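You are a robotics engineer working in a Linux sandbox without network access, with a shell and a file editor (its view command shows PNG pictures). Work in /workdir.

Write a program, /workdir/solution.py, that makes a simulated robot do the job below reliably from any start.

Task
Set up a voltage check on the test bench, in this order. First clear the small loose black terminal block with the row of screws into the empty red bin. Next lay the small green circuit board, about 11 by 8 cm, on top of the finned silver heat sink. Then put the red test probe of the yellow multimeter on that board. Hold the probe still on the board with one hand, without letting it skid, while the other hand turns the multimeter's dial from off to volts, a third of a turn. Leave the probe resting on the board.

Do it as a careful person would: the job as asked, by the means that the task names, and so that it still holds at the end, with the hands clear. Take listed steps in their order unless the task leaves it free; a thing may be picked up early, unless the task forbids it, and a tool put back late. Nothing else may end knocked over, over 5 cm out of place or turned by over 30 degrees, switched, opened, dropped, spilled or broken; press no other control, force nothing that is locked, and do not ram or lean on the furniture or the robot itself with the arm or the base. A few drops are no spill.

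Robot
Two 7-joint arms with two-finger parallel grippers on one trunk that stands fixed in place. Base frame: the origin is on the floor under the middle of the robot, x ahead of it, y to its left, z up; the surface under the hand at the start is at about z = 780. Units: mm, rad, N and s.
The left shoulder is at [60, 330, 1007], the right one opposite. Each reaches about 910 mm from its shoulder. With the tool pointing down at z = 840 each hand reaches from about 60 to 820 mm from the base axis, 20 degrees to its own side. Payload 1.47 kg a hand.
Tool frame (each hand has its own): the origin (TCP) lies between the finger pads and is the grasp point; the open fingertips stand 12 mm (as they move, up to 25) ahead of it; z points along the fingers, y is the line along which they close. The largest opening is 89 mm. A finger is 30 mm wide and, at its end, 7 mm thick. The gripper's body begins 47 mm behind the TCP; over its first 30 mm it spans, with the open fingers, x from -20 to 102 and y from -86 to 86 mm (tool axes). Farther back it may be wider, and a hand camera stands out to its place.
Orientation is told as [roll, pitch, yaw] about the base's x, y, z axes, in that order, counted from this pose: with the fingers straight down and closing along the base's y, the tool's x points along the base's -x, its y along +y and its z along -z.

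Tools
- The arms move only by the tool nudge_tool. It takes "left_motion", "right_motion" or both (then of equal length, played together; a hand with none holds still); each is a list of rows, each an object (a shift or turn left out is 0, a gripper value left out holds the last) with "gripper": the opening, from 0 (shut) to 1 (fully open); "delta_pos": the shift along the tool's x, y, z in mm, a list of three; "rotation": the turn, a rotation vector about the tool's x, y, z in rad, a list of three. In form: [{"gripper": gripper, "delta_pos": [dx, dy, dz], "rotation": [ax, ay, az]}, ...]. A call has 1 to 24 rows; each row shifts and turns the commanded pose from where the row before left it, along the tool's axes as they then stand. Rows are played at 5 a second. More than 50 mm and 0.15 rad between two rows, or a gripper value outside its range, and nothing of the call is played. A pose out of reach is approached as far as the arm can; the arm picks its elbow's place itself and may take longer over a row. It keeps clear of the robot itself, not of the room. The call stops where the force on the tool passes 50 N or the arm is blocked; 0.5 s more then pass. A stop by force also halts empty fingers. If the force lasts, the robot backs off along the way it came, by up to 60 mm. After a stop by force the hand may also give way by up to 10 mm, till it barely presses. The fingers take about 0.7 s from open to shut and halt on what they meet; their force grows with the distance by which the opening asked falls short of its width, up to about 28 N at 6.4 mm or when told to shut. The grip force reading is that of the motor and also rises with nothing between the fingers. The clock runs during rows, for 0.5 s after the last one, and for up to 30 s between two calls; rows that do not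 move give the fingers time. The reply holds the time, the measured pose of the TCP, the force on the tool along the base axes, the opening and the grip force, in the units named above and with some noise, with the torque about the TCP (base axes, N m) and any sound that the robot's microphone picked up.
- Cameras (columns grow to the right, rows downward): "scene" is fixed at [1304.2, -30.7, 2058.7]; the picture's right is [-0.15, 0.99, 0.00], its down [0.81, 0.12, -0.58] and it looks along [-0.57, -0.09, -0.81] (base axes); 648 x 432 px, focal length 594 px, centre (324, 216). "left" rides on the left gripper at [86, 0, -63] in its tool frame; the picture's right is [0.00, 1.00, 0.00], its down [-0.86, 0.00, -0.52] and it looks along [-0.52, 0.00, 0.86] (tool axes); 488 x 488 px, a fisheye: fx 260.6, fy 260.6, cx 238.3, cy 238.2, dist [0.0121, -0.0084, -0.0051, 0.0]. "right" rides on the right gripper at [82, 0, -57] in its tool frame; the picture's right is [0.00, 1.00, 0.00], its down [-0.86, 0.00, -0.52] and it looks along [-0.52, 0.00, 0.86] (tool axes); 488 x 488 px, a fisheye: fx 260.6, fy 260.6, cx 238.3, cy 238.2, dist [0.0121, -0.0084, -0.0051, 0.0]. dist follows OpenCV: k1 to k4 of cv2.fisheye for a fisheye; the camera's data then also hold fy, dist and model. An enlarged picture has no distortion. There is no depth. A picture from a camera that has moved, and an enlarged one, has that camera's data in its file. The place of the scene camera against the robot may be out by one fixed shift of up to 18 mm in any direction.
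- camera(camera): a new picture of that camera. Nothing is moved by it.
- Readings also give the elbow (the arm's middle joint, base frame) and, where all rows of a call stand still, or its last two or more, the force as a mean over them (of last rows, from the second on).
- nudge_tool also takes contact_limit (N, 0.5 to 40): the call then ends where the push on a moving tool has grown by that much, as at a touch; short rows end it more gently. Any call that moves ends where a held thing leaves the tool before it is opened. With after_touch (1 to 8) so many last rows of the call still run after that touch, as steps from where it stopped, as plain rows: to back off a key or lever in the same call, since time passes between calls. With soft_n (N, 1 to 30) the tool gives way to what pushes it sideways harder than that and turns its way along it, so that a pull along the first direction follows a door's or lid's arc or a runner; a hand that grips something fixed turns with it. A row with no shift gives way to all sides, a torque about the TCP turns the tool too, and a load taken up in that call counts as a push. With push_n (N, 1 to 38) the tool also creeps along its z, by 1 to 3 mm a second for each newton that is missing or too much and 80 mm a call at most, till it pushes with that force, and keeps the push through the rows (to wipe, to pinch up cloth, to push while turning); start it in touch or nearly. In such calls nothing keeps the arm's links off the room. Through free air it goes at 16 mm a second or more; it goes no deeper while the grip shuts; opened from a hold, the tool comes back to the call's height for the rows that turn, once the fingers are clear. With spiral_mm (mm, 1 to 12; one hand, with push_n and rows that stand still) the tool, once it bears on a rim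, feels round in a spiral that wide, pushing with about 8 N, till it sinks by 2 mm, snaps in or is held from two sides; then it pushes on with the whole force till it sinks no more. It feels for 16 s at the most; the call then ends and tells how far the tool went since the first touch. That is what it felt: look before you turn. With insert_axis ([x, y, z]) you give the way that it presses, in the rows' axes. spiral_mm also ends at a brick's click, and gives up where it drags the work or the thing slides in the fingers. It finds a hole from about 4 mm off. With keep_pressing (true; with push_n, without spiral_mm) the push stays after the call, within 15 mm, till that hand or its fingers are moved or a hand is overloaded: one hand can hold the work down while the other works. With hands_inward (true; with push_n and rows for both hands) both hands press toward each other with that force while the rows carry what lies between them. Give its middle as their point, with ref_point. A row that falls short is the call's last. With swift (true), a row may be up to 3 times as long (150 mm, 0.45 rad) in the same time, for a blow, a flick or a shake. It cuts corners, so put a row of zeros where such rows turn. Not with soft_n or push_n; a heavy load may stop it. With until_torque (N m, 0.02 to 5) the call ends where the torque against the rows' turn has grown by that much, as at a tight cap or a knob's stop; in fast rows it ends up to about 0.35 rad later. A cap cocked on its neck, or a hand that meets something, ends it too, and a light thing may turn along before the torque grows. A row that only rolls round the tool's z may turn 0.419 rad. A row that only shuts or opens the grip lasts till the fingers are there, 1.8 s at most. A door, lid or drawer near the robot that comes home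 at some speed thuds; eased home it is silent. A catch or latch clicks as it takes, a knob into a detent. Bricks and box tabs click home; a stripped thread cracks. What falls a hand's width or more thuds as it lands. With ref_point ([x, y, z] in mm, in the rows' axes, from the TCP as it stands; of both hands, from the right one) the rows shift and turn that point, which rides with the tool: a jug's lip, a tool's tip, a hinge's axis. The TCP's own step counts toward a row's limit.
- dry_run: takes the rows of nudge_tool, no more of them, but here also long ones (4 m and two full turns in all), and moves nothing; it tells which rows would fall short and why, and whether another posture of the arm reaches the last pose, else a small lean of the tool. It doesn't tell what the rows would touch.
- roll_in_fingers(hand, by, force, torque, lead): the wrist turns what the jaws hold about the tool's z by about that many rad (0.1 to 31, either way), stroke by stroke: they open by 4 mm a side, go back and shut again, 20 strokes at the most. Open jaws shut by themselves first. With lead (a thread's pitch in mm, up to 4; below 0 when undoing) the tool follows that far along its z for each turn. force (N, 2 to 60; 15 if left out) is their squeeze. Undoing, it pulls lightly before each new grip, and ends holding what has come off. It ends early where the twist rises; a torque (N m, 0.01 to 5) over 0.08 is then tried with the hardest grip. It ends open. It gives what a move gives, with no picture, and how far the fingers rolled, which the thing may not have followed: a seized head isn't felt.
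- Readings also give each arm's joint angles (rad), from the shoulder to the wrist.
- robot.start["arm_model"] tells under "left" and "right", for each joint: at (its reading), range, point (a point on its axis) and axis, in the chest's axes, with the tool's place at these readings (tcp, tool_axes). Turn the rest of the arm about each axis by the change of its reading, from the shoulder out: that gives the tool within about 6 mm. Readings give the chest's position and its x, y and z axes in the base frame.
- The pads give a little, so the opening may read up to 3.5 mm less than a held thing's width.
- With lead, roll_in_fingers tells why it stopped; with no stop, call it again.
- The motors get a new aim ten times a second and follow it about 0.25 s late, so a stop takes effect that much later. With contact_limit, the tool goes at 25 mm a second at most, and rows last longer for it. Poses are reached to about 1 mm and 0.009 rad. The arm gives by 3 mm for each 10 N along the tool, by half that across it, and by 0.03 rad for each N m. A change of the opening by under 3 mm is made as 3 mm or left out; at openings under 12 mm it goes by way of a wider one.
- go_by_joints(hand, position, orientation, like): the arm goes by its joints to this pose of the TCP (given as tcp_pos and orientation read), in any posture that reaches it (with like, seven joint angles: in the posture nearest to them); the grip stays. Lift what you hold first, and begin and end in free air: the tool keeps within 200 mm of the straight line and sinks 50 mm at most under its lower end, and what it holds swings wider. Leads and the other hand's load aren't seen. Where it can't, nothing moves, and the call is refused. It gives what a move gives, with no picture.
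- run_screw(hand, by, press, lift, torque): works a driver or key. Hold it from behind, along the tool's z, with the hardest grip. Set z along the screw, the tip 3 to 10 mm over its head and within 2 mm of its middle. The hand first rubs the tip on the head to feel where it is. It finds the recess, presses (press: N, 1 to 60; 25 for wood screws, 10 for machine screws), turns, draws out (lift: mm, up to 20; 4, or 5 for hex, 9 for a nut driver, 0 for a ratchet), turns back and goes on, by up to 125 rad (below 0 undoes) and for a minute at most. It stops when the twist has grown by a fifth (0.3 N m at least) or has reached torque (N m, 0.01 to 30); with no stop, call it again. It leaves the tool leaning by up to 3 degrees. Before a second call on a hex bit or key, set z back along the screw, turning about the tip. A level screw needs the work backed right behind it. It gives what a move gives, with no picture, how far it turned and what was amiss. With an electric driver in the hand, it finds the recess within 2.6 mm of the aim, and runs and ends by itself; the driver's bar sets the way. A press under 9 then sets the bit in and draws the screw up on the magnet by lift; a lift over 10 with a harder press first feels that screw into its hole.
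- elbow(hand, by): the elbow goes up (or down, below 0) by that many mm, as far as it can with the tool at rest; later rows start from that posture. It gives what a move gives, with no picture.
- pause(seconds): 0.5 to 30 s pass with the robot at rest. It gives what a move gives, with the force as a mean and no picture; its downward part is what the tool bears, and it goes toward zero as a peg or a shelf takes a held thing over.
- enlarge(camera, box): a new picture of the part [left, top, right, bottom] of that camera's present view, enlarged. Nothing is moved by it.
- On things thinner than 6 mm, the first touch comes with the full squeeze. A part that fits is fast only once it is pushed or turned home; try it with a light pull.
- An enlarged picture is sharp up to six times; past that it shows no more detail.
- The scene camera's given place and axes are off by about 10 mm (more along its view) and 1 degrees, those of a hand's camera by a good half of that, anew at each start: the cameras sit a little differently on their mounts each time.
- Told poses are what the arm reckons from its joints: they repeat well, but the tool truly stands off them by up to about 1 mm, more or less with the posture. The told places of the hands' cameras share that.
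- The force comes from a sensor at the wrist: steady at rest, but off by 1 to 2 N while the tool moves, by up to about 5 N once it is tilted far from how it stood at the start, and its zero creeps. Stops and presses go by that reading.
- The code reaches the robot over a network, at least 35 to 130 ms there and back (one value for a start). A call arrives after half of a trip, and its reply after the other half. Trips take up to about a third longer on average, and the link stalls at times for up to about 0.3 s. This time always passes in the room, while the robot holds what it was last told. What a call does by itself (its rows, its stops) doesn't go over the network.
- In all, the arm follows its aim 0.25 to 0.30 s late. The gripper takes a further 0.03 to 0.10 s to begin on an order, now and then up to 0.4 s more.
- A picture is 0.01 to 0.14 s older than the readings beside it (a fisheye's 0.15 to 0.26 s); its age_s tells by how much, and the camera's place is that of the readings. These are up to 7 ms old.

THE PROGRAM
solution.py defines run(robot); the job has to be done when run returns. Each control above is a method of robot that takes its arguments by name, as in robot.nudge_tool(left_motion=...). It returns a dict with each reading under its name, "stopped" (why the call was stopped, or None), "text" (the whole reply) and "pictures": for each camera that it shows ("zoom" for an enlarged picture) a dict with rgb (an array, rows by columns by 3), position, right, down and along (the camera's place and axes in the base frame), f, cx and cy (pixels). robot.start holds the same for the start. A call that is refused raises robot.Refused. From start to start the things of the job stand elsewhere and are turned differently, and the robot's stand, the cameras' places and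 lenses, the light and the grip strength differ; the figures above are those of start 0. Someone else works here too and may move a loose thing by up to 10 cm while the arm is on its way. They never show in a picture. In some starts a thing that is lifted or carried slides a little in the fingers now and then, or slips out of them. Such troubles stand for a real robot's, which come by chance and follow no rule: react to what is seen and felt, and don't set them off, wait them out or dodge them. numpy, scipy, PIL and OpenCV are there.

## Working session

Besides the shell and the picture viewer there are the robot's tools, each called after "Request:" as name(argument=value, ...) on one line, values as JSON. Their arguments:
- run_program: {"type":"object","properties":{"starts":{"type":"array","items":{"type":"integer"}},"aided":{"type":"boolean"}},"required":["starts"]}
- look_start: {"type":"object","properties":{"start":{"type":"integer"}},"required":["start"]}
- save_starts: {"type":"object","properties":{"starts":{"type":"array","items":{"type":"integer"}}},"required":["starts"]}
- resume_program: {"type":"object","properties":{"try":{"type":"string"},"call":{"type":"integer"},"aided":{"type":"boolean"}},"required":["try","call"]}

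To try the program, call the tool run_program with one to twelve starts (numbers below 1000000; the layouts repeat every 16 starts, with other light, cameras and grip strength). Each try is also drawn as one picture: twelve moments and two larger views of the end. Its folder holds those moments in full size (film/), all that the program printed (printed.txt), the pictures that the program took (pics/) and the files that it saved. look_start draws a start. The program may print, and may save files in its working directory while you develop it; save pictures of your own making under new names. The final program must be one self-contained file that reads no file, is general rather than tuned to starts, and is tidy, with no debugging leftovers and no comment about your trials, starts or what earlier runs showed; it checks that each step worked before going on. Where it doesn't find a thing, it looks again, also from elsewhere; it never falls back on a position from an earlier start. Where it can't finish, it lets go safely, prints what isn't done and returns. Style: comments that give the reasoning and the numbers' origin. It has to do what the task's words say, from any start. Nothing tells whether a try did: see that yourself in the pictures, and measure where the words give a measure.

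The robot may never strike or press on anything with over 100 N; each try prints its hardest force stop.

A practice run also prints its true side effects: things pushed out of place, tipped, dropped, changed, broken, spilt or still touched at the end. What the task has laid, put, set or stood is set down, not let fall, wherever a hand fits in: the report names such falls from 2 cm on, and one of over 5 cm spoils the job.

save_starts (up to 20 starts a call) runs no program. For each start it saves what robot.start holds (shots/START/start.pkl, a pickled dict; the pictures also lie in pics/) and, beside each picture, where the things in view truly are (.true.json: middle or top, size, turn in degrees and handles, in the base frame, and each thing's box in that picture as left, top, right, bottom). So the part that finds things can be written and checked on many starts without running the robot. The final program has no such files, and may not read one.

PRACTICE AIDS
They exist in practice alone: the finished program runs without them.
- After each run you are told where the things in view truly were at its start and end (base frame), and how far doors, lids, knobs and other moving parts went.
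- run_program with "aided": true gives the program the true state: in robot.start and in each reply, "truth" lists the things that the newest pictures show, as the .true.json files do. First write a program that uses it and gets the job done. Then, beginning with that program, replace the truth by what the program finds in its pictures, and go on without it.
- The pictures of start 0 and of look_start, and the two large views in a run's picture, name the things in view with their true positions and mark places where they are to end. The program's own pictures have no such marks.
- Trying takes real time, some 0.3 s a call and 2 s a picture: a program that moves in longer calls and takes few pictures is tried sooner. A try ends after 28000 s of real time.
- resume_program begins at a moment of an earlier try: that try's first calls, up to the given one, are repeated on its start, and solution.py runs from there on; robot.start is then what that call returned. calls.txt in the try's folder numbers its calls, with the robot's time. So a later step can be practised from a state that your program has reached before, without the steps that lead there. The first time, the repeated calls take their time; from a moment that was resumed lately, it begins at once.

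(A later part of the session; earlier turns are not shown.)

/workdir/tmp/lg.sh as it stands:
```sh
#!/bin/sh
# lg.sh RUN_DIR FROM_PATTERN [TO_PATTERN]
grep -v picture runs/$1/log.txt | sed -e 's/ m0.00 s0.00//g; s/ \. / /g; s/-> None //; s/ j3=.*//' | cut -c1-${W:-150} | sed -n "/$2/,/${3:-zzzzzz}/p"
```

Request:
run_program(starts=[100,111,97,105,108,104,96,99,103,107,109,98], aided=true)

```text
start 100: the program ran to its end; ended at 195 s after 106 calls; force stops 0; side effects: none; picture: runs/016_start100/film.png
truly, at the start (base frame, mm): terminal block middle [782.0, -315.0, 792.0], turned -104.0 degrees; red reject bin top [538.0, -530.0, 784.0], turned 86.0 degrees; control board middle [620.0, -260.0, 790.0], turned 0.0 degrees; heat sink middle [440.0, -221.0, 798.0], turned 42.0 degrees; test probe middle [425.0, -81.0, 787.0], turned -76.0 degrees; multimeter dial middle [463.0, 220.0, 833.0], turned to 0.0 degrees (shut 0.0, open 240.0); load bank handwheel middle [540.0, 83.0, 828.0], turned to 0.0 degrees (shut 0.0, open 180.0); test probe middle [514.0, -76.0, 787.0], turned -85.0 degrees; multimeter middle [478.0, 224.0, 800.0], turned -78.0 degrees; probe lead middle [367.0, 119.0, 693.0]; bench breaker lever middle [650.0, 246.0, 877.0], turned to 60.0 degrees (shut 0.0, open 60.0); scope probe middle [618.0, -156.0, 787.0], turned -82.0 degrees; parts bin middle [538.0, -530.0, 817.0], turned 86.0 degrees; scope lead middle [803.0, -12.0, 919.0]
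truly, at the end (base frame, mm): terminal block middle [540.0, -533.0, 796.0], turned 176.0 degrees; red reject bin top [538.0, -530.0, 784.0], turned 86.0 degrees; control board middle [440.0, -219.0, 826.0], turned -48.0 degrees; heat sink middle [440.0, -221.0, 798.0], turned 42.0 degrees; test probe middle [440.0, -222.0, 843.0], turned -66.0 degrees; multimeter dial middle [464.0, 221.0, 833.0], turned to 118.5 degrees (shut 0.0, open 240.0); parts bin middle [538.0, -530.0, 817.0], turned 86.0 degrees; bench breaker lever middle [650.0, 246.0, 877.0], turned to 60.0 degrees (shut 0.0, open 60.0); multimeter middle [479.0, 224.0, 800.0], turned -79.0 degrees; load bank handwheel middle [540.0, 83.0, 828.0], turned to 0.0 degrees (shut 0.0, open 180.0); bit case middle [680.0, 505.0, 794.0], turned -85.0 degrees; probe lead middle [367.0, 118.0, 693.0]
truly, parts that move: multimeter dial turns from 0 (shut) to 240 (open) degrees: 0 at the start, 0 to 118.6 on the way, 118.5 at the end; load bank handwheel turns from 0 (shut) to 180 (open) degrees: 0 at the start, 0 to 0 on the way, 0 at the end; bench breaker lever turns from 0 (shut) to 60 (open) degrees: 60 at the start, 60 to 60 on the way, 60 at the end; meter box range dial turns from 0 (shut) to 240 (open) degrees: 0 at the start, 0 to 0 on the way, 0 at the end; meter box power switch turns from 0 (shut) to 60 (open) degrees: 60 at the start, 60 to 60 on the way, 60 at the end
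Done.
t=195 calls=106 pics=28

start 111: the program ran to its end; ended at 198 s after 106 calls; force stops 0; side effects: none; picture: runs/016_start111/film.png
truly, at the start (base frame, mm): terminal block middle [806.0, -494.0, 792.0], turned -132.0 degrees; red reject bin top [508.0, -536.0, 784.0], turned 124.0 degrees; control board middle [684.0, -317.0, 790.0], turned -15.0 degrees; heat sink middle [470.0, -293.0, 798.0], turned -94.0 degrees; test probe middle [466.0, -167.0, 787.0], turned -64.0 degrees; multimeter dial middle [513.0, 221.0, 833.0], turned to 0.0 degrees (shut 0.0, open 240.0); parts bin middle [508.0, -536.0, 817.0], turned 124.0 degrees; load bank handwheel middle [590.0, 83.0, 828.0], turned to 0.0 degrees (shut 0.0, open 180.0); test probe middle [564.0, -76.0, 787.0], turned -85.0 degrees; multimeter middle [528.0, 224.0, 800.0], turned -78.0 degrees
truly, at the end (base frame, mm): terminal block middle [512.0, -539.0, 796.0], turned -146.0 degrees; red reject bin top [508.0, -536.0, 784.0], turned 124.0 degrees; control board middle [471.0, -293.0, 826.0], turned -4.0 degrees; heat sink middle [470.0, -293.0, 798.0], turned -94.0 degrees; test probe middle [471.0, -298.0, 843.0], turned -73.0 degrees; multimeter dial middle [511.0, 219.0, 833.0], turned to 119.1 degrees (shut 0.0, open 240.0); parts bin middle [508.0, -536.0, 817.0], turned 124.0 degrees; multimeter middle [526.0, 222.0, 800.0], turned -78.0 degrees; bench breaker lever middle [700.0, 246.0, 877.0], turned to 60.0 degrees (shut 0.0, open 60.0); load bank handwheel middle [590.0, 83.0, 828.0], turned to 0.0 degrees (shut 0.0, open 180.0); bit case middle [730.0, 505.0, 794.0], turned -85.0 degrees; probe lead middle [417.0, 118.0, 692.0]
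truly, parts that move: multimeter dial turns from 0 (shut) to 240 (open) degrees: 0 at the start, 0 to 119.2 on the way, 119.1 at the end; load bank handwheel turns from 0 (shut) to 180 (open) degrees: 0 at the start, 0 to 0 on the way, 0 at the end; bench breaker lever turns from 0 (shut) to 60 (open) degrees: 60 at the start, 60 to 60 on the way, 60 at the end; meter box power switch turns from 0 (shut) to 60 (open) degrees: 60 at the start, 60 to 60 on the way, 60 at the end
Done.
t=198 calls=106 pics=28

start 97: the program ran to its end; ended at 191 s after 108 calls; force stops 0; side effects: none; picture: runs/016_start97/film.png
truly, at the start (base frame, mm): terminal block middle [846.0, -384.0, 792.0], turned 166.0 degrees; red reject bin top [552.0, -609.0, 784.0], turned -22.0 degrees; control board middle [670.0, -260.0, 790.0], turned 0.0 degrees; heat sink middle [475.0, -200.0, 798.0], turned -34.0 degrees; test probe middle [477.0, 15.0, 787.0], turned 86.0 degrees; multimeter dial middle [513.0, 220.0, 833.0], turned to 0.0 degrees (shut 0.0, open 240.0); load bank handwheel middle [590.0, 83.0, 828.0], turned to 0.0 degrees (shut 0.0, open 180.0); multimeter middle [528.0, 224.0, 800.0], turned -78.0 degrees; test probe middle [564.0, -76.0, 787.0], turned -85.0 degrees; probe lead middle [417.0, 118.0, 693.0]; bench breaker lever middle [700.0, 246.0, 877.0], turned to 60.0 degrees (shut 0.0, open 60.0)
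truly, at the end (base frame, mm): terminal block middle [554.0, -609.0, 796.0], turned 158.0 degrees; red reject bin top [552.0, -609.0, 784.0], turned -22.0 degrees; control board middle [476.0, -201.0, 826.0], turned 57.0 degrees; heat sink middle [475.0, -200.0, 798.0], turned -34.0 degrees; test probe middle [481.0, -207.0, 843.0], turned -67.0 degrees; multimeter dial middle [513.0, 220.0, 833.0], turned to 118.9 degrees (shut 0.0, open 240.0); multimeter middle [528.0, 223.0, 800.0], turned -79.0 degrees; parts bin middle [552.0, -609.0, 817.0], turned -22.0 degrees; load bank handwheel middle [590.0, 83.0, 828.0], turned to 0.0 degrees (shut 0.0, open 180.0); bit case middle [730.0, 505.0, 794.0], turned -85.0 degrees; probe lead middle [417.0, 118.0, 693.0]
truly, parts that move: multimeter dial turns from 0 (shut) to 240 (open) degrees: 0 at the start, 0 to 118.9 on the way, 118.9 at the end; load bank handwheel turns from 0 (shut) to 180 (open) degrees: 0 at the start, 0 to 0 on the way, 0 at the end; bench breaker lever turns from 0 (shut) to 60 (open) degrees: 60 at the start, 60 to 60 on the way, 60 at the end; meter box range dial turns from 0 (shut) to 240 (open) degrees: 0 at the start, 0 to 0 on the way, 0 at the end; meter box power switch turns from 0 (shut) to 60 (open) degrees: 60 at the start, 60 to 60 on the way, 60 at the end
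Done.
t=192 calls=108 pics=28

start 105: the program ran to its end; ended at 197 s after 108 calls; force stops 0; side effects: none; picture: runs/016_start105/film.png
truly, at the start (base frame, mm): terminal block middle [637.0, -252.0, 792.0], turned -39.0 degrees; red reject bin top [581.0, -441.0, 784.0], turned 5.0 degrees; control board middle [670.0, -160.0, 790.0], turned 0.0 degrees; heat sink middle [441.0, -65.0, 798.0], turned -168.0 degrees; test probe middle [457.0, 23.0, 787.0], turned -3.0 degrees; multimeter dial middle [513.0, 320.0, 833.0], turned to 0.0 degrees (shut 0.0, open 240.0); load bank handwheel middle [590.0, 183.0, 828.0], turned to 0.0 degrees (shut 0.0, open 180.0)
truly, at the end (base frame, mm): terminal block middle [586.0, -443.0, 796.0], turned 5.0 degrees; red reject bin top [581.0, -441.0, 784.0], turned 5.0 degrees; control board middle [440.0, -63.0, 826.0], turned -78.0 degrees; heat sink middle [441.0, -65.0, 798.0], turned -168.0 degrees; test probe middle [440.0, -67.0, 843.0], turned -71.0 degrees; multimeter dial middle [511.0, 319.0, 833.0], turned to 118.6 degrees (shut 0.0, open 240.0); multimeter middle [526.0, 322.0, 800.0], turned -79.0 degrees; parts bin middle [581.0, -441.0, 817.0], turned 5.0 degrees; load bank handwheel middle [590.0, 183.0, 828.0], turned to 0.0 degrees (shut 0.0, open 180.0); probe lead middle [417.0, 218.0, 692.0]; test probe middle [564.0, 24.0, 787.0], turned -85.0 degrees
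truly, parts that move: multimeter dial turns from 0 (shut) to 240 (open) degrees: 0 at the start, 0 to 118.6 on the way, 118.6 at the end; load bank handwheel turns from 0 (shut) to 180 (open) degrees: 0 at the start, 0 to 0 on the way, 0 at the end; bench breaker lever turns from 0 (shut) to 60 (open) degrees: 60 at the start, 60 to 60 on the way, 60 at the end
Done.
t=197 calls=108 pics=28

start 108: the program ran to its end; ended at 448 s after 249 calls; force stops 0; side effects: none; picture: runs/016_start108/film.png
truly, at the start (base frame, mm): terminal block middle [692.0, -430.0, 792.0], turned -53.0 degrees; red reject bin top [502.0, -580.0, 784.0], turned 30.0 degrees; control board middle [620.0, -260.0, 790.0], turned 0.0 degrees; heat sink middle [445.0, -230.0, 798.0], turned -57.0 degrees; test probe middle [506.0, 32.0, 788.0], turned 12.0 degrees; multimeter dial middle [463.0, 220.0, 833.0], turned to 0.0 degrees (shut 0.0, open 240.0); load bank handwheel middle [540.0, 83.0, 828.0], turned to 0.0 degrees (shut 0.0, open 180.0); test probe middle [515.0, -76.0, 787.0], turned -85.0 degrees; multimeter middle [478.0, 224.0, 800.0], turned -78.0 degrees; bench breaker lever middle [650.0, 246.0, 877.0], turned to 60.0 degrees (shut 0.0, open 60.0); probe lead middle [367.0, 119.0, 693.0]; scope probe middle [618.0, -156.0, 787.0], turned -82.0 degrees; parts bin middle [502.0, -580.0, 817.0], turned 30.0 degrees; scope lead middle [803.0, -12.0, 919.0]; probe lead middle [350.0, 112.0, 627.0]
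truly, at the end (base frame, mm): terminal block middle [537.0, -545.0, 799.0], turned -50.0 degrees; red reject bin top [502.0, -580.0, 784.0], turned 30.0 degrees; control board middle [620.0, -260.0, 790.0], turned 0.0 degrees; heat sink middle [445.0, -230.0, 798.0], turned -57.0 degrees; test probe middle [506.0, 32.0, 788.0], turned 12.0 degrees; multimeter dial middle [463.0, 220.0, 833.0], turned to 0.0 degrees (shut 0.0, open 240.0); parts bin middle [502.0, -580.0, 817.0], turned 30.0 degrees; bench breaker lever middle [650.0, 246.0, 877.0], turned to 60.0 degrees (shut 0.0, open 60.0); multimeter middle [478.0, 224.0, 800.0], turned -78.0 degrees; load bank handwheel middle [540.0, 83.0, 828.0], turned to 0.0 degrees (shut 0.0, open 180.0); bit case middle [680.0, 505.0, 794.0], turned -85.0 degrees; probe lead middle [367.0, 119.0, 693.0]
truly, parts that move: multimeter dial turns from 0 (shut) to 240 (open) degrees: 0 at the start, 0 to 0 on the way, 0 at the end; load bank handwheel turns from 0 (shut) to 180 (open) degrees: 0 at the start, 0 to 0 on the way, 0 at the end; bench breaker lever turns from 0 (shut) to 60 (open) degrees: 60 at the start, 60 to 60 on the way, 60 at the end; circuit breaker lever turns from 0 (shut) to 50 (open) degrees: -0 at the start, -0 to -0 on the way, -0 at the end
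Setback: something slipped from the right hand
Setback: can't find the terminal block
Setback: can't find the terminal block
Setback: can't find the terminal block
Setback: can't find the terminal block
Setback: can't find the terminal block
Setback: can't find the terminal block
Setback: can't find the terminal block
Stopped: 8 tries didn't put the terminal block into the bin
Not done: put the terminal block into the bin; lay the board on the heat sink; leave the red probe on the board; turn the dial to volts while the probe is held
t=448 calls=249 pics=98

start 104: the program ran to its end; ended at 287 s after 149 calls; force stops 0; side effects: none; picture: runs/016_start104/film.png
truly, at the start (base frame, mm): terminal block middle [770.0, -223.0, 792.0], turned -177.0 degrees; red reject bin top [534.0, -514.0, 784.0], turned -82.0 degrees; control board middle [620.0, -210.0, 790.0], turned 0.0 degrees; heat sink middle [419.0, -185.0, 798.0], turned -43.0 degrees; test probe middle [635.0, 176.0, 787.0], turned 94.0 degrees; multimeter dial middle [463.0, 270.0, 833.0], turned to 0.0 degrees (shut 0.0, open 240.0); load bank handwheel middle [540.0, 133.0, 828.0], turned to 0.0 degrees (shut 0.0, open 180.0); multimeter middle [478.0, 274.0, 800.0], turned -78.0 degrees; test probe middle [514.0, -26.0, 787.0], turned -85.0 degrees; bench breaker lever middle [650.0, 296.0, 877.0], turned to 60.0 degrees (shut 0.0, open 60.0); probe lead middle [400.0, 156.0, 705.0]; probe lead middle [368.0, 169.0, 693.0]
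truly, at the end (base frame, mm): terminal block middle [535.0, -518.0, 796.0], turned 98.0 degrees; red reject bin top [534.0, -514.0, 784.0], turned -82.0 degrees; control board middle [419.0, -187.0, 826.0], turned 47.0 degrees; heat sink middle [419.0, -185.0, 798.0], turned -43.0 degrees; test probe middle [426.0, -189.0, 843.0], turned 4.0 degrees; multimeter dial middle [463.0, 270.0, 833.0], turned to 119.0 degrees (shut 0.0, open 240.0); bench breaker lever middle [650.0, 296.0, 877.0], turned to 60.0 degrees (shut 0.0, open 60.0); multimeter middle [478.0, 273.0, 800.0], turned -78.0 degrees; parts bin middle [534.0, -514.0, 817.0], turned -82.0 degrees; load bank handwheel middle [540.0, 133.0, 828.0], turned to 0.0 degrees (shut 0.0, open 180.0); bit case middle [680.0, 555.0, 794.0], turned -85.0 degrees; probe lead middle [366.0, 168.0, 693.0]
truly, parts that move: multimeter dial turns from 0 (shut) to 240 (open) degrees: 0 at the start, 0 to 119.1 on the way, 119 at the end; load bank handwheel turns from 0 (shut) to 180 (open) degrees: 0 at the start, 0 to 0 on the way, 0 at the end; bench breaker lever turns from 0 (shut) to 60 (open) degrees: 60 at the start, 60 to 60 on the way, 60 at the end; meter box power switch turns from 0 (shut) to 60 (open) degrees: 60 at the start, 60 to 60 on the way, 60 at the end; circuit breaker lever turns from 0 (shut) to 50 (open) degrees: -0 at the start, -0 to -0 on the way, -0 at the end
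Done.
t=287 calls=149 pics=44

start 96: the program ran to its end; ended at 198 s after 106 calls; force stops 0; side effects: none; picture: runs/016_start96/film.png
truly, at the start (base frame, mm): terminal block middle [778.0, -232.0, 792.0], turned 146.0 degrees; red reject bin top [507.0, -589.0, 784.0], turned 97.0 degrees; control board middle [620.0, -260.0, 790.0], turned 0.0 degrees; heat sink middle [504.0, -211.0, 798.0], turned -2.0 degrees; test probe middle [408.0, -184.0, 787.0], turned 103.0 degrees; multimeter dial middle [463.0, 220.0, 833.0], turned to 0.0 degrees (shut 0.0, open 240.0); load bank handwheel middle [540.0, 83.0, 828.0], turned to 0.0 degrees (shut 0.0, open 180.0); multimeter middle [478.0, 224.0, 800.0], turned -78.0 degrees; test probe middle [514.0, -76.0, 787.0], turned -85.0 degrees; bench breaker lever middle [650.0, 246.0, 877.0], turned to 60.0 degrees (shut 0.0, open 60.0); scope probe middle [618.0, -156.0, 787.0], turned -82.0 degrees; probe lead middle [367.0, 119.0, 693.0]; parts bin middle [507.0, -589.0, 817.0], turned 97.0 degrees; probe lead middle [357.0, 8.0, 666.0]
truly, at the end (base frame, mm): terminal block middle [508.0, -592.0, 796.0], turned 97.0 degrees; red reject bin top [507.0, -589.0, 784.0], turned 97.0 degrees; control board middle [505.0, -210.0, 826.0], turned 88.0 degrees; heat sink middle [504.0, -211.0, 798.0], turned -2.0 degrees; test probe middle [504.0, -217.0, 843.0], turned -54.0 degrees; multimeter dial middle [462.0, 221.0, 833.0], turned to 118.2 degrees (shut 0.0, open 240.0); parts bin middle [507.0, -589.0, 817.0], turned 97.0 degrees; multimeter middle [476.0, 223.0, 800.0], turned -79.0 degrees; load bank handwheel middle [540.0, 83.0, 828.0], turned to 0.0 degrees (shut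 0.0, open 180.0); bit case middle [680.0, 505.0, 794.0], turned -85.0 degrees; probe lead middle [367.0, 118.0, 692.0]
truly, parts that move: multimeter dial turns from 0 (shut) to 240 (open) degrees: 0 at the start, 0 to 118.4 on the way, 118.2 at the end; load bank handwheel turns from 0 (shut) to 180 (open) degrees: 0 at the start, 0 to 0 on the way, 0 at the end; bench breaker lever turns from 0 (shut) to 60 (open) degrees: 60 at the start, 60 to 60 on the way, 60 at the end; circuit breaker lever turns from 0 (shut) to 50 (open) degrees: -0 at the start, -0 to -0 on the way, -0 at the end
Done.
t=198 calls=106 pics=28

start 99: the program ran to its end; ended at 228 s after 122 calls; force stops 0; side effects: none; picture: runs/016_start99/film.png
truly, at the start (base frame, mm): terminal block middle [779.0, -365.0, 792.0], turned -11.0 degrees; red reject bin top [545.0, -496.0, 784.0], turned 70.0 degrees; control board middle [640.0, -217.0, 790.0], turned -2.0 degrees; heat sink middle [459.0, -196.0, 798.0], turned -105.0 degrees; test probe middle [686.0, 130.0, 787.0], turned 20.0 degrees; multimeter dial middle [463.0, 270.0, 833.0], turned to 0.0 degrees (shut 0.0, open 240.0); load bank handwheel middle [540.0, 133.0, 828.0], turned to 0.0 degrees (shut 0.0, open 180.0); test probe middle [514.0, -26.0, 787.0], turned -85.0 degrees; multimeter middle [478.0, 274.0, 800.0], turned -78.0 degrees; bench breaker lever middle [650.0, 296.0, 877.0], turned to 60.0 degrees (shut 0.0, open 60.0)
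truly, at the end (base frame, mm): terminal block middle [547.0, -497.0, 796.0], turned 40.0 degrees; red reject bin top [545.0, -496.0, 784.0], turned 70.0 degrees; control board middle [459.0, -195.0, 826.0], turned -14.0 degrees; heat sink middle [459.0, -196.0, 798.0], turned -105.0 degrees; test probe middle [463.0, -201.0, 843.0], turned -63.0 degrees; multimeter dial middle [463.0, 271.0, 833.0], turned to 118.8 degrees (shut 0.0, open 240.0); bench breaker lever middle [650.0, 296.0, 877.0], turned to 60.0 degrees (shut 0.0, open 60.0); parts bin middle [545.0, -496.0, 817.0], turned 70.0 degrees; multimeter middle [477.0, 274.0, 800.0], turned -79.0 degrees; load bank handwheel middle [540.0, 133.0, 828.0], turned to 0.0 degrees (shut 0.0, open 180.0); bit case middle [680.0, 555.0, 794.0], turned -85.0 degrees; probe lead middle [367.0, 168.0, 692.0]
truly, parts that move: multimeter dial turns from 0 (shut) to 240 (open) degrees: 0 at the start, 0 to 119.1 on the way, 118.8 at the end; load bank handwheel turns from 0 (shut) to 180 (open) degrees: 0 at the start, 0 to 0 on the way, 0 at the end; bench breaker lever turns from 0 (shut) to 60 (open) degrees: 60 at the start, 60 to 60 on the way, 60 at the end; meter box range dial turns from 0 (shut) to 240 (open) degrees: 0 at the start, 0 to 0 on the way, 0 at the end; meter box power switch turns from 0 (shut) to 60 (open) degrees: 60 at the start, 60 to 60 on the way, 60 at the end
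Setback: the terminal block was moved
Done.
t=228 calls=122 pics=32

start 103: the program ran to its end; ended at 223 s after 125 calls; force stops 0; side effects: none; picture: runs/016_start103/film.png
truly, at the start (base frame, mm): terminal block middle [572.0, -349.0, 792.0], turned 3.0 degrees; red reject bin top [456.0, -554.0, 784.0], turned 43.0 degrees; control board middle [620.0, -260.0, 790.0], turned 0.0 degrees; heat sink middle [439.0, -221.0, 798.0], turned 159.0 degrees; test probe middle [711.0, 79.0, 787.0], turned 34.0 degrees; multimeter dial middle [463.0, 221.0, 833.0], turned to 0.0 degrees (shut 0.0, open 240.0); load bank handwheel middle [540.0, 83.0, 828.0], turned to 0.0 degrees (shut 0.0, open 180.0); multimeter middle [478.0, 224.0, 800.0], turned -78.0 degrees; test probe middle [514.0, -76.0, 787.0], turned -85.0 degrees; bench breaker lever middle [650.0, 246.0, 877.0], turned to 60.0 degrees (shut 0.0, open 60.0)
truly, at the end (base frame, mm): terminal block middle [452.0, -561.0, 796.0], turned -47.0 degrees; red reject bin top [456.0, -554.0, 784.0], turned 43.0 degrees; control board middle [438.0, -224.0, 826.0], turned 69.0 degrees; heat sink middle [439.0, -221.0, 798.0], turned 159.0 degrees; test probe middle [438.0, -228.0, 843.0], turned -57.0 degrees; multimeter dial middle [464.0, 221.0, 833.0], turned to 117.7 degrees (shut 0.0, open 240.0); parts bin middle [456.0, -554.0, 817.0], turned 43.0 degrees; multimeter middle [479.0, 223.0, 800.0], turned -80.0 degrees; load bank handwheel middle [540.0, 83.0, 828.0], turned to 0.0 degrees (shut 0.0, open 180.0); bit case middle [680.0, 505.0, 794.0], turned -85.0 degrees; probe lead middle [367.0, 118.0, 693.0]
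truly, parts that move: multimeter dial turns from 0 (shut) to 240 (open) degrees: 0 at the start, 0 to 117.8 on the way, 117.7 at the end; load bank handwheel turns from 0 (shut) to 180 (open) degrees: 0 at the start, 0 to 0 on the way, 0 at the end; bench breaker lever turns from 0 (shut) to 60 (open) degrees: 60 at the start, 60 to 60 on the way, 60 at the end; meter box range dial turns from 0 (shut) to 240 (open) degrees: 0 at the start, 0 to 0 on the way, 0 at the end; meter box power switch turns from 0 (shut) to 60 (open) degrees: 60 at the start, 60 to 60 on the way, 60 at the end
Setback: something slipped from the right hand
Done.
t=223 calls=125 pics=31

start 107: the program ran to its end; ended at 204 s after 109 calls; force stops 0; side effects: none; picture: runs/016_start107/film.png
truly, at the start (base frame, mm): terminal block middle [821.0, -322.0, 792.0], turned -115.0 degrees; red reject bin top [636.0, -532.0, 784.0], turned -132.0 degrees; control board middle [641.0, -296.0, 790.0], turned -60.0 degrees; heat sink middle [449.0, -240.0, 798.0], turned 130.0 degrees; test probe middle [493.0, 58.0, 787.0], turned -44.0 degrees; multimeter dial middle [513.0, 270.0, 833.0], turned to 0.0 degrees (shut 0.0, open 240.0); load bank handwheel middle [590.0, 133.0, 828.0], turned to 0.0 degrees (shut 0.0, open 180.0); test probe middle [564.0, -26.0, 787.0], turned -85.0 degrees
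truly, at the end (base frame, mm): terminal block middle [639.0, -529.0, 796.0], turned -41.0 degrees; red reject bin top [636.0, -532.0, 784.0], turned -132.0 degrees; control board middle [448.0, -243.0, 826.0], turned -140.0 degrees; heat sink middle [449.0, -240.0, 798.0], turned 130.0 degrees; test probe middle [447.0, -251.0, 843.0], turned -76.0 degrees; multimeter dial middle [511.0, 268.0, 833.0], turned to 117.9 degrees (shut 0.0, open 240.0); multimeter middle [525.0, 271.0, 800.0], turned -79.0 degrees; bench breaker lever middle [700.0, 296.0, 877.0], turned to 60.0 degrees (shut 0.0, open 60.0); parts bin middle [636.0, -532.0, 817.0], turned -132.0 degrees; load bank handwheel middle [590.0, 133.0, 828.0], turned to 0.0 degrees (shut 0.0, open 180.0); probe lead middle [415.0, 166.0, 690.0]
truly, parts that move: multimeter dial turns from 0 (shut) to 240 (open) degrees: 0 at the start, 0 to 118.1 on the way, 117.9 at the end; load bank handwheel turns from 0 (shut) to 180 (open) degrees: 0 at the start, 0 to 0 on the way, 0 at the end; bench breaker lever turns from 0 (shut) to 60 (open) degrees: 60 at the start, 60 to 60 on the way, 60 at the end; meter box range dial turns from 0 (shut) to 240 (open) degrees: 0 at the start, 0 to 0 on the way, 0 at the end
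Done.
t=204 calls=109 pics=28

start 109: the program ran to its end; ended at 213 s after 118 calls; force stops 0; side effects: none; picture: runs/016_start109/film.png
truly, at the start (base frame, mm): terminal block middle [788.0, -346.0, 792.0], turned -81.0 degrees; red reject bin top [480.0, -482.0, 784.0], turned 139.0 degrees; control board middle [637.0, -252.0, 790.0], turned -160.0 degrees; heat sink middle [426.0, -169.0, 798.0], turned 158.0 degrees; test probe middle [436.0, -35.0, 787.0], turned 91.0 degrees; multimeter dial middle [463.0, 270.0, 833.0], turned to 0.0 degrees (shut 0.0, open 240.0); load bank handwheel middle [540.0, 133.0, 828.0], turned to 0.0 degrees (shut 0.0, open 180.0); test probe middle [514.0, -26.0, 787.0], turned -85.0 degrees; scope lead middle [803.0, 38.0, 919.0]; bench breaker lever middle [650.0, 296.0, 877.0], turned to 60.0 degrees (shut 0.0, open 60.0); meter box power switch middle [894.0, 38.0, 1100.0], turned to 60.0 degrees (shut 0.0, open 60.0); meter box range dial middle [894.0, 178.0, 1101.0], turned to 0.0 degrees (shut 0.0, open 240.0); multimeter middle [478.0, 274.0, 800.0], turned -78.0 degrees; scope probe middle [618.0, -106.0, 787.0], turned -82.0 degrees; sense lead middle [857.0, 108.0, 891.0]; oscilloscope shift dial middle [903.0, 63.0, 1295.0], turned to 120.0 degrees (shut 0.0, open 240.0)
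truly, at the end (base frame, mm): terminal block middle [483.0, -485.0, 796.0], turned -131.0 degrees; red reject bin top [480.0, -482.0, 784.0], turned 139.0 degrees; control board middle [430.0, -167.0, 826.0], turned -111.0 degrees; heat sink middle [426.0, -169.0, 798.0], turned 158.0 degrees; test probe middle [425.0, -166.0, 843.0], turned -46.0 degrees; multimeter dial middle [462.0, 270.0, 833.0], turned to 119.1 degrees (shut 0.0, open 240.0); parts bin middle [480.0, -482.0, 817.0], turned 139.0 degrees; bench breaker lever middle [650.0, 296.0, 877.0], turned to 60.0 degrees (shut 0.0, open 60.0); multimeter middle [477.0, 273.0, 800.0], turned -79.0 degrees; load bank handwheel middle [540.0, 133.0, 828.0], turned to 0.0 degrees (shut 0.0, open 180.0); bit case middle [680.0, 555.0, 794.0], turned -85.0 degrees; probe lead middle [367.0, 168.0, 693.0]
truly, parts that move: multimeter dial turns from 0 (shut) to 240 (open) degrees: 0 at the start, 0 to 119.2 on the way, 119.1 at the end; load bank handwheel turns from 0 (shut) to 180 (open) degrees: 0 at the start, 0 to 0 on the way, 0 at the end; bench breaker lever turns from 0 (shut) to 60 (open) degrees: 60 at the start, 60 to 60 on the way, 60 at the end; meter box power switch turns from 0 (shut) to 60 (open) degrees: 60 at the start, 60 to 60 on the way, 60 at the end; meter box range dial turns from 0 (shut) to 240 (open) degrees: 0 at the start, 0 to 0 on the way, 0 at the end; oscilloscope shift dial turns from 0 (shut) to 240 (open) degrees: 120 at the start, 120 to 120 on the way, 120 at the end
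Setback: the circuit board was moved
Done.
t=213 calls=118 pics=31

start 98: the program ran to its end; ended at 199 s after 106 calls; force stops 0; side effects: none; picture: runs/016_start98/film.png
truly, at the start (base frame, mm): terminal block middle [782.0, -147.0, 792.0], turned 169.0 degrees; red reject bin top [529.0, -381.0, 784.0], turned 90.0 degrees; control board middle [670.0, -160.0, 790.0], turned 0.0 degrees; heat sink middle [550.0, -97.0, 798.0], turned 0.0 degrees; test probe middle [451.0, -150.0, 787.0], turned -123.0 degrees; multimeter dial middle [513.0, 320.0, 833.0], turned to 0.0 degrees (shut 0.0, open 240.0); load bank handwheel middle [590.0, 183.0, 828.0], turned to 0.0 degrees (shut 0.0, open 180.0); test probe middle [564.0, 24.0, 787.0], turned -85.0 degrees
truly, at the end (base frame, mm): terminal block middle [530.0, -384.0, 796.0], turned 90.0 degrees; red reject bin top [529.0, -381.0, 784.0], turned 90.0 degrees; control board middle [549.0, -98.0, 826.0], turned -90.0 degrees; heat sink middle [550.0, -97.0, 798.0], turned 0.0 degrees; test probe middle [552.0, -101.0, 843.0], turned -55.0 degrees; multimeter dial middle [512.0, 322.0, 833.0], turned to 119.6 degrees (shut 0.0, open 240.0); multimeter middle [527.0, 325.0, 800.0], turned -78.0 degrees; parts bin middle [529.0, -381.0, 817.0], turned 90.0 degrees; bench breaker lever middle [700.0, 346.0, 877.0], turned to 60.0 degrees (shut 0.0, open 60.0); load bank handwheel middle [590.0, 183.0, 828.0], turned to 0.0 degrees (shut 0.0, open 180.0); probe lead middle [417.0, 218.0, 693.0]; test probe middle [564.0, 24.0, 787.0], turned -85.0 degrees
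truly, parts that move: multimeter dial turns from 0 (shut) to 240 (open) degrees: 0 at the start, 0 to 119.7 on the way, 119.6 at the end; load bank handwheel turns from 0 (shut) to 180 (open) degrees: 0 at the start, 0 to 0 on the way, 0 at the end; bench breaker lever turns from 0 (shut) to 60 (open) degrees: 60 at the start, 60 to 60 on the way, 60 at the end; meter box power switch turns from 0 (shut) to 60 (open) degrees: 60 at the start, 60 to 60 on the way, 60 at the end; meter box range dial turns from 0 (shut) to 240 (open) degrees: 0 at the start, 0 to 0 on the way, 0 at the end
Done.
t=199 calls=106 pics=28
```

```bash
cd /workdir; tmp/lg.sh 016_start104 'plan_move .probe' 'read_dial' | head -50; tmp/lg.sh 016_start108 'plan_move' | head -14; grep -h "left the tool" -B3 -A1 runs/01[0-6]_*/log.txt | grep -v picture | grep '!!' | cut -c1-110; ls runs/016_start108/pics | head -30
```

```text
 192.8 #100 plan_move [probe [right left]] -> [P(7.3 left G(t180 l0 s34 k-30 o55) probe(418,-180,836,-70)) True] 
 196.3 #102 find [probe left] -> probe(638,163,780,94 m0.83 s1.00) 
 196.3 #103 plan_move [probe [left]] -> [P(9.2 left G(t0 l0 s34 k-30 o55) probe(414,-187,836,5)) True] 
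 200.1 #105 confirm [probe left] -> True probe(639,164,780,96 m0.74 s1.00)
 204.9 #107 feel [(635,197,807.8,66,0) 4] -> False left at (636,197,807.6,66,-0) o55.0 F[0.4 0.4 0. ]
 206.5 #108 set_fingers [0] left at (636,197,808.0,66,-0) o13.3 F[0.1 0.4 0.1]
 210.2 #110 feel [(667,172,815.8,66,-0) 5] -> False left at (666,172,816.0,65,-0) o13.3 F[-0.1  0.2 -0.1]
 210.2 #110 lift [left] 
 215.3 #112 confirm [board left] -> True board(421,-188,816,46 m0.62 s0.76)
 215.3 #112 aim [left board probe(414,-187,836,5)] -> probe(414,-189,836,5) 
 221.5 #114 feel [(448,-186,855.8,5,0) 2] -> True left at (449,-187,863.9,5,0) o12.9 F[0.1 0.5 0.3]
 223.1 #115 set_fingers [36] left at (449,-187,863.9,5,0) o35.9 F[0.1 0.3 0.2]
 225.7 #118 find [probe left] -> probe(414,-191,836,5 m0.83 s1.00) 
 235.6 #121 find [probe right] -> probe(414,-190,836,5 m0.68 s1.00) 
 238.2 #123 confirm [probe right] -> True probe(414,-190,836,5 m0.67 s1.00)
 242.1 #125 feel [(414,-190,863.8,-175,0) 4] -> False right at (414,-189,863.7,-175,-0) o35.9 F[-0.4 -0.5  0.7]
 243.7 #126 set_fingers [0] right at (414,-189,863.6,-175,0) o13.3 F[-0.2 -0.4  0.6]
 247.4 #128 probe_is_held [] -> True 
 252.4 #130 find [multimeter left] -> multimeter(480,273,780,13 m0.61 s1.00) 
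 252.4 #131 read_dial [] -> [dial(465,269,822,132) 119.3] 
  38.7 #22 plan_move [block [right]] -> [P(0.4 right G(t0 l0 s0 k0 o52) block(499,-583,784,-180)) True] 
  54.8 #24 find [block right] -> block(691,-431,780,127 m0.63 s1.00) 
  54.8 #25 plan_move [block [right]] -> [P(0.4 right G(t0 l0 s0 k0 o52) block(499,-583,784,-180)) True] 
  59.3 #27 confirm [block right] -> True block(690,-430,780,127 m0.60 s1.00)
  63.8 #29 feel [(690,-430,808.4,127,0) 4] -> False right at (691,-430,808.1,127,-0) o51.9 F[0.1 0.2 0.3]
  65.5 #30 set_fingers [0] right at (691,-430,808.1,127,0) o29.9 F[-0.8  0.4  0.2]
  66.7 #31 lift [right] 
  70.4 #32 STOP stopped in row 16 (right hand): the held thing left the tool; the commanded pose is now the measured one
  70.4 #32 aim [right bin block(499,-583,784,-180)] !! something slipped from the right hand
  72.1 #33 set_fingers [52] right at (472,-553,908.0,170,-0) o52.4 F[-0.1  0.1  0. ]
  74.6 #36 plan_move [block [right]] -> [P(1.3 right G(t0 l10 s-12 k0 o52) block(499,-583,784,-180)) True] 
  86.5 #44 find [block right] -> block(538,-550,780,129 m0.33 s1.00) 
  86.5 #45 plan_move [block [right]] -> [P(1.9 right G(t90 l10 s12 k0 o89) block(499,-583,784,120)) True] 
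 104.0 #55 unfold [] right
  58.9 #31 aim [right bin . block(508,-538,784,35 m0.00 s0.00)] !! the right arm didn't get where it should (s
  64.7 #31 aim [right bin . block(507,-592,784,97 m0.00 s0.00)] !! the right arm didn't get where it should (s
  88.6 #48 aim [right bin . block(507,-592,784,97 m0.00 s0.00)] !! the right arm didn't get where it should (s
 220.0 #126 lift [right] !! the right arm didn't get where it should (stopped in row 3 (right hand): the held 
 107.1 #62 aim [right sink . board(442,-66,816,102 m0.00 s0.00)] !! the right arm didn't get where it should (
  66.7 #32 aim [right bin . block(508,-592,784,97 m0.00 s0.00)] !! something slipped from the right hand
  64.5 #32 aim [right bin . block(551,-398,784,95 m0.00 s0.00)] !! something slipped from the right hand
 119.9 #67 aim [right sink . board(499,-164,816,-86 m0.00 s0.00)] !! something slipped from the right hand
  99.9 #50 aim [right sink . board(440,-221,816,69 m0.00 s0.00)] !! something slipped from the right hand
  70.4 #32 aim [right bin . block(499,-583,784,-180 m0.00 s0.00)] !! something slipped from the right hand
000_left.json
000_left.png
000_right.json
000_right.png
000_scene.json
000_scene.png
005_left.json
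005_left.png
007_left.json
007_left.png
010_left.json
010_left.png
012_left.json
012_left.png
019_right.json
019_right.png
021_right.json
021_right.png
024_right.json
024_right.png
026_right.json
026_right.png
030_right.json
030_right.png
034_right.json
034_right.png
048_right.json
048_right.png
050_right.json
050_right.png
```

```bash
cd /workdir && tmp/lg.sh 016_start104 'get_bearings' 'plan_move .probe' | grep -v "confirm\|set_fingers\|lift" | cut -c1-140; cat tmp/mont.py; ls runs/016_start108/pics/*right.png | sed -n 8,16p
```

```text
 120.6 #61 get_bearings [] block(772,-221,780,3 m0.34 s1.00) board(619,-210,780,0 m0.54 s1.00) bin(535,-519,780,-172 m0.80 s1.00) sink(420,-
 120.6 #62 plan_move [block [right]] -> [P(1.0 right G(t180 l17 s0 k0 o52) block(535,-519,784,-82)) True] 
 130.7 #64 find [block right] -> block(771,-224,780,3 m0.73 s1.00) 
 130.7 #65 plan_move [block [right]] -> [P(1.0 right G(t180 l10 s0 k0 o52) block(535,-519,784,-82)) True] 
 140.1 #69 feel [(767,-224,810.6,-176,10) 4] -> False right at (767,-224,810.5,-177,10) o51.9 F[-0.2  0.3  0.3]
 147.3 #73 aim [right bin block(535,-519,784,-82)] -> block(535,-519,784,-82) 
 153.5 #75 feel [(534,-515,806.6,98,10) 2] -> True right at (534,-515,815.4,98,10) o30.0 F[-0.4 -0.2  1.3]
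 157.8 #79 find [block right] -> block(534,-518,780,98 m0.70 s1.00) 
 157.8 #80 plan_move [board [right]] -> [P(0.8 right G(t180 l0 s0 k0 o89) board(420,-186,816,47)) True] 
 162.1 #82 find [board right] -> board(622,-211,780,-0 m0.83 s1.00) 
 162.1 #83 plan_move [board [right]] -> [P(0.8 right G(t180 l0 s0 k0 o89) board(420,-186,816,47)) True] 
 169.4 #87 feel [(622,-211,801.1,180,0) 4] -> False right at (622,-211,800.8,-180,0) o88.9 F[-0.2 -0.3  0.5]
 176.2 #91 aim [right sink board(420,-186,816,47)] -> board(420,-186,816,47) 
 182.2 #93 feel [(420,-186,829.1,-133,0) 2] -> True right at (421,-185,837.0,-133,0) o74.9 F[-0.2  0.2  0.9]
 186.2 #97 find [board right] -> board(421,-187,816,47 m0.88 s1.00) 
 192.8 #99 unfold [] right
 192.8 #100 plan_move [probe [right left]] -> [P(7.3 left G(t180 l0 s34 k-30 o55) probe(418,-180,836,-70)) True] 
import sys
from PIL import Image
out=sys.argv[1]; cols=int(sys.argv[2]); fs=sys.argv[3:]
ims=[Image.open(f).convert('RGB') for f in fs]
w=max(i.width for i in ims);h=max(i.height for i in ims)
W=Image.new('RGB',(w*cols,h*((len(ims)+cols-1)//cols)))
for k,i in enumerate(ims): W.paste(i,(w*(k%cols),h*(k//cols)))
W.save(out)
runs/016_start108/pics/048_right.png
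runs/016_start108/pics/050_right.png
runs/016_start108/pics/053_right.png
runs/016_start108/pics/055_right.png
runs/016_start108/pics/059_right.png
runs/016_start108/pics/061_right.png
runs/016_start108/pics/064_right.png
runs/016_start108/pics/066_right.png
runs/016_start108/pics/085_right.png
```

```bash
cd /workdir && python3 tmp/mont.py tmp/m.png 3 runs/016_start104/pics/0{19,21,24,26}_right.png runs/016_start108/pics/034_right.png runs/016_start108/pics/048_right.png 2>&1 || ls runs/016_start104/pics | head -40; grep picture runs/016_start108/log.txt | sed -n 9,16p
```

```text
Traceback (most recent call last):
  File "/workdir/tmp/mont.py", line 4, in <module>
    ims=[Image.open(f).convert('RGB') for f in fs]
         ~~~~~~~~~~^^^
FileNotFoundError: [Errno 2] No such file or directory: 'runs/016_start104/pics/019_right.png'
000_left.json
000_left.png
000_right.json
000_right.png
000_scene.json
000_scene.png
005_left.json
005_left.png
007_left.json
007_left.png
010_left.json
010_left.png
012_left.json
012_left.png
018_right.json
018_right.png
021_right.json
021_right.png
023_right.json
023_right.png
026_right.json
026_right.png
030_left.json
030_left.png
032_left.json
032_left.png
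035_left.json
035_left.png
037_left.json
037_left.png
043_right.json
043_right.png
046_right.json
046_right.png
048_right.json
048_right.png
051_right.json
051_right.png
055_left.json
055_left.png
  54.8 #24 picture 9 camera right
  59.3 #27 picture 10 camera right
  77.5 #38 picture 11 camera right
  79.9 #40 picture 12 camera right
  82.3 #42 picture 13 camera right
  86.5 #44 picture 14 camera right
  89.6 #47 picture 15 camera right
  92.0 #49 picture 16 camera right
```

View /workdir/tmp/m.png

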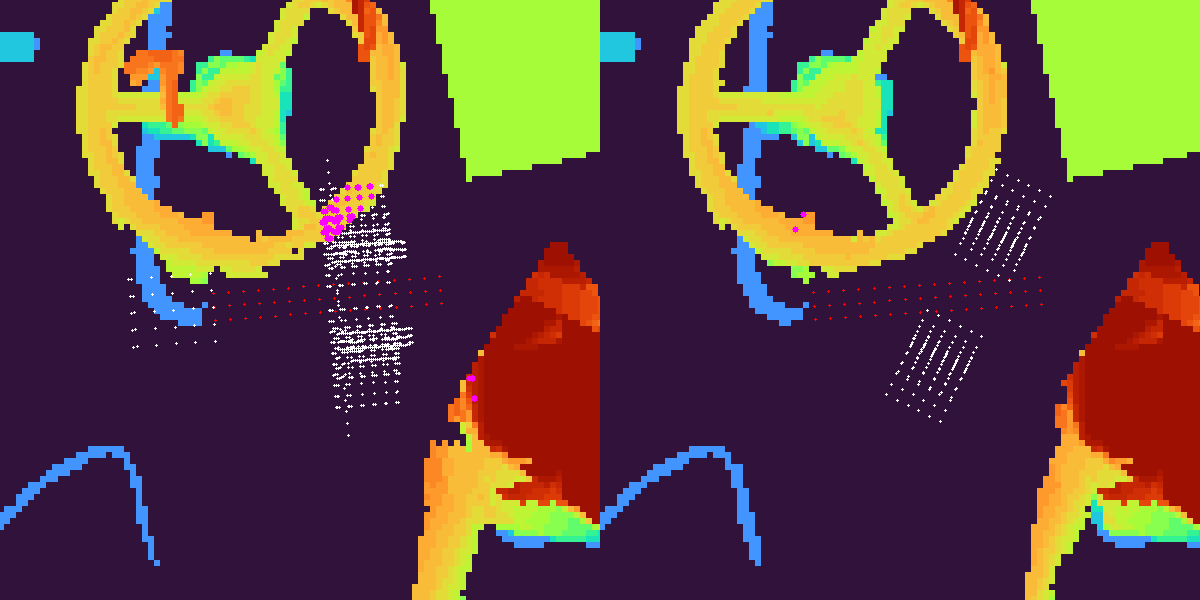

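```bash
cd /workdir && python3 tmp/mont.py tmp/m.png 3 runs/016_start104/pics/0{18,21,23,26}_right.png $(ls runs/016_start108/pics/*right.png | sed -n '9p;11p')
```

```text
(no output)
```

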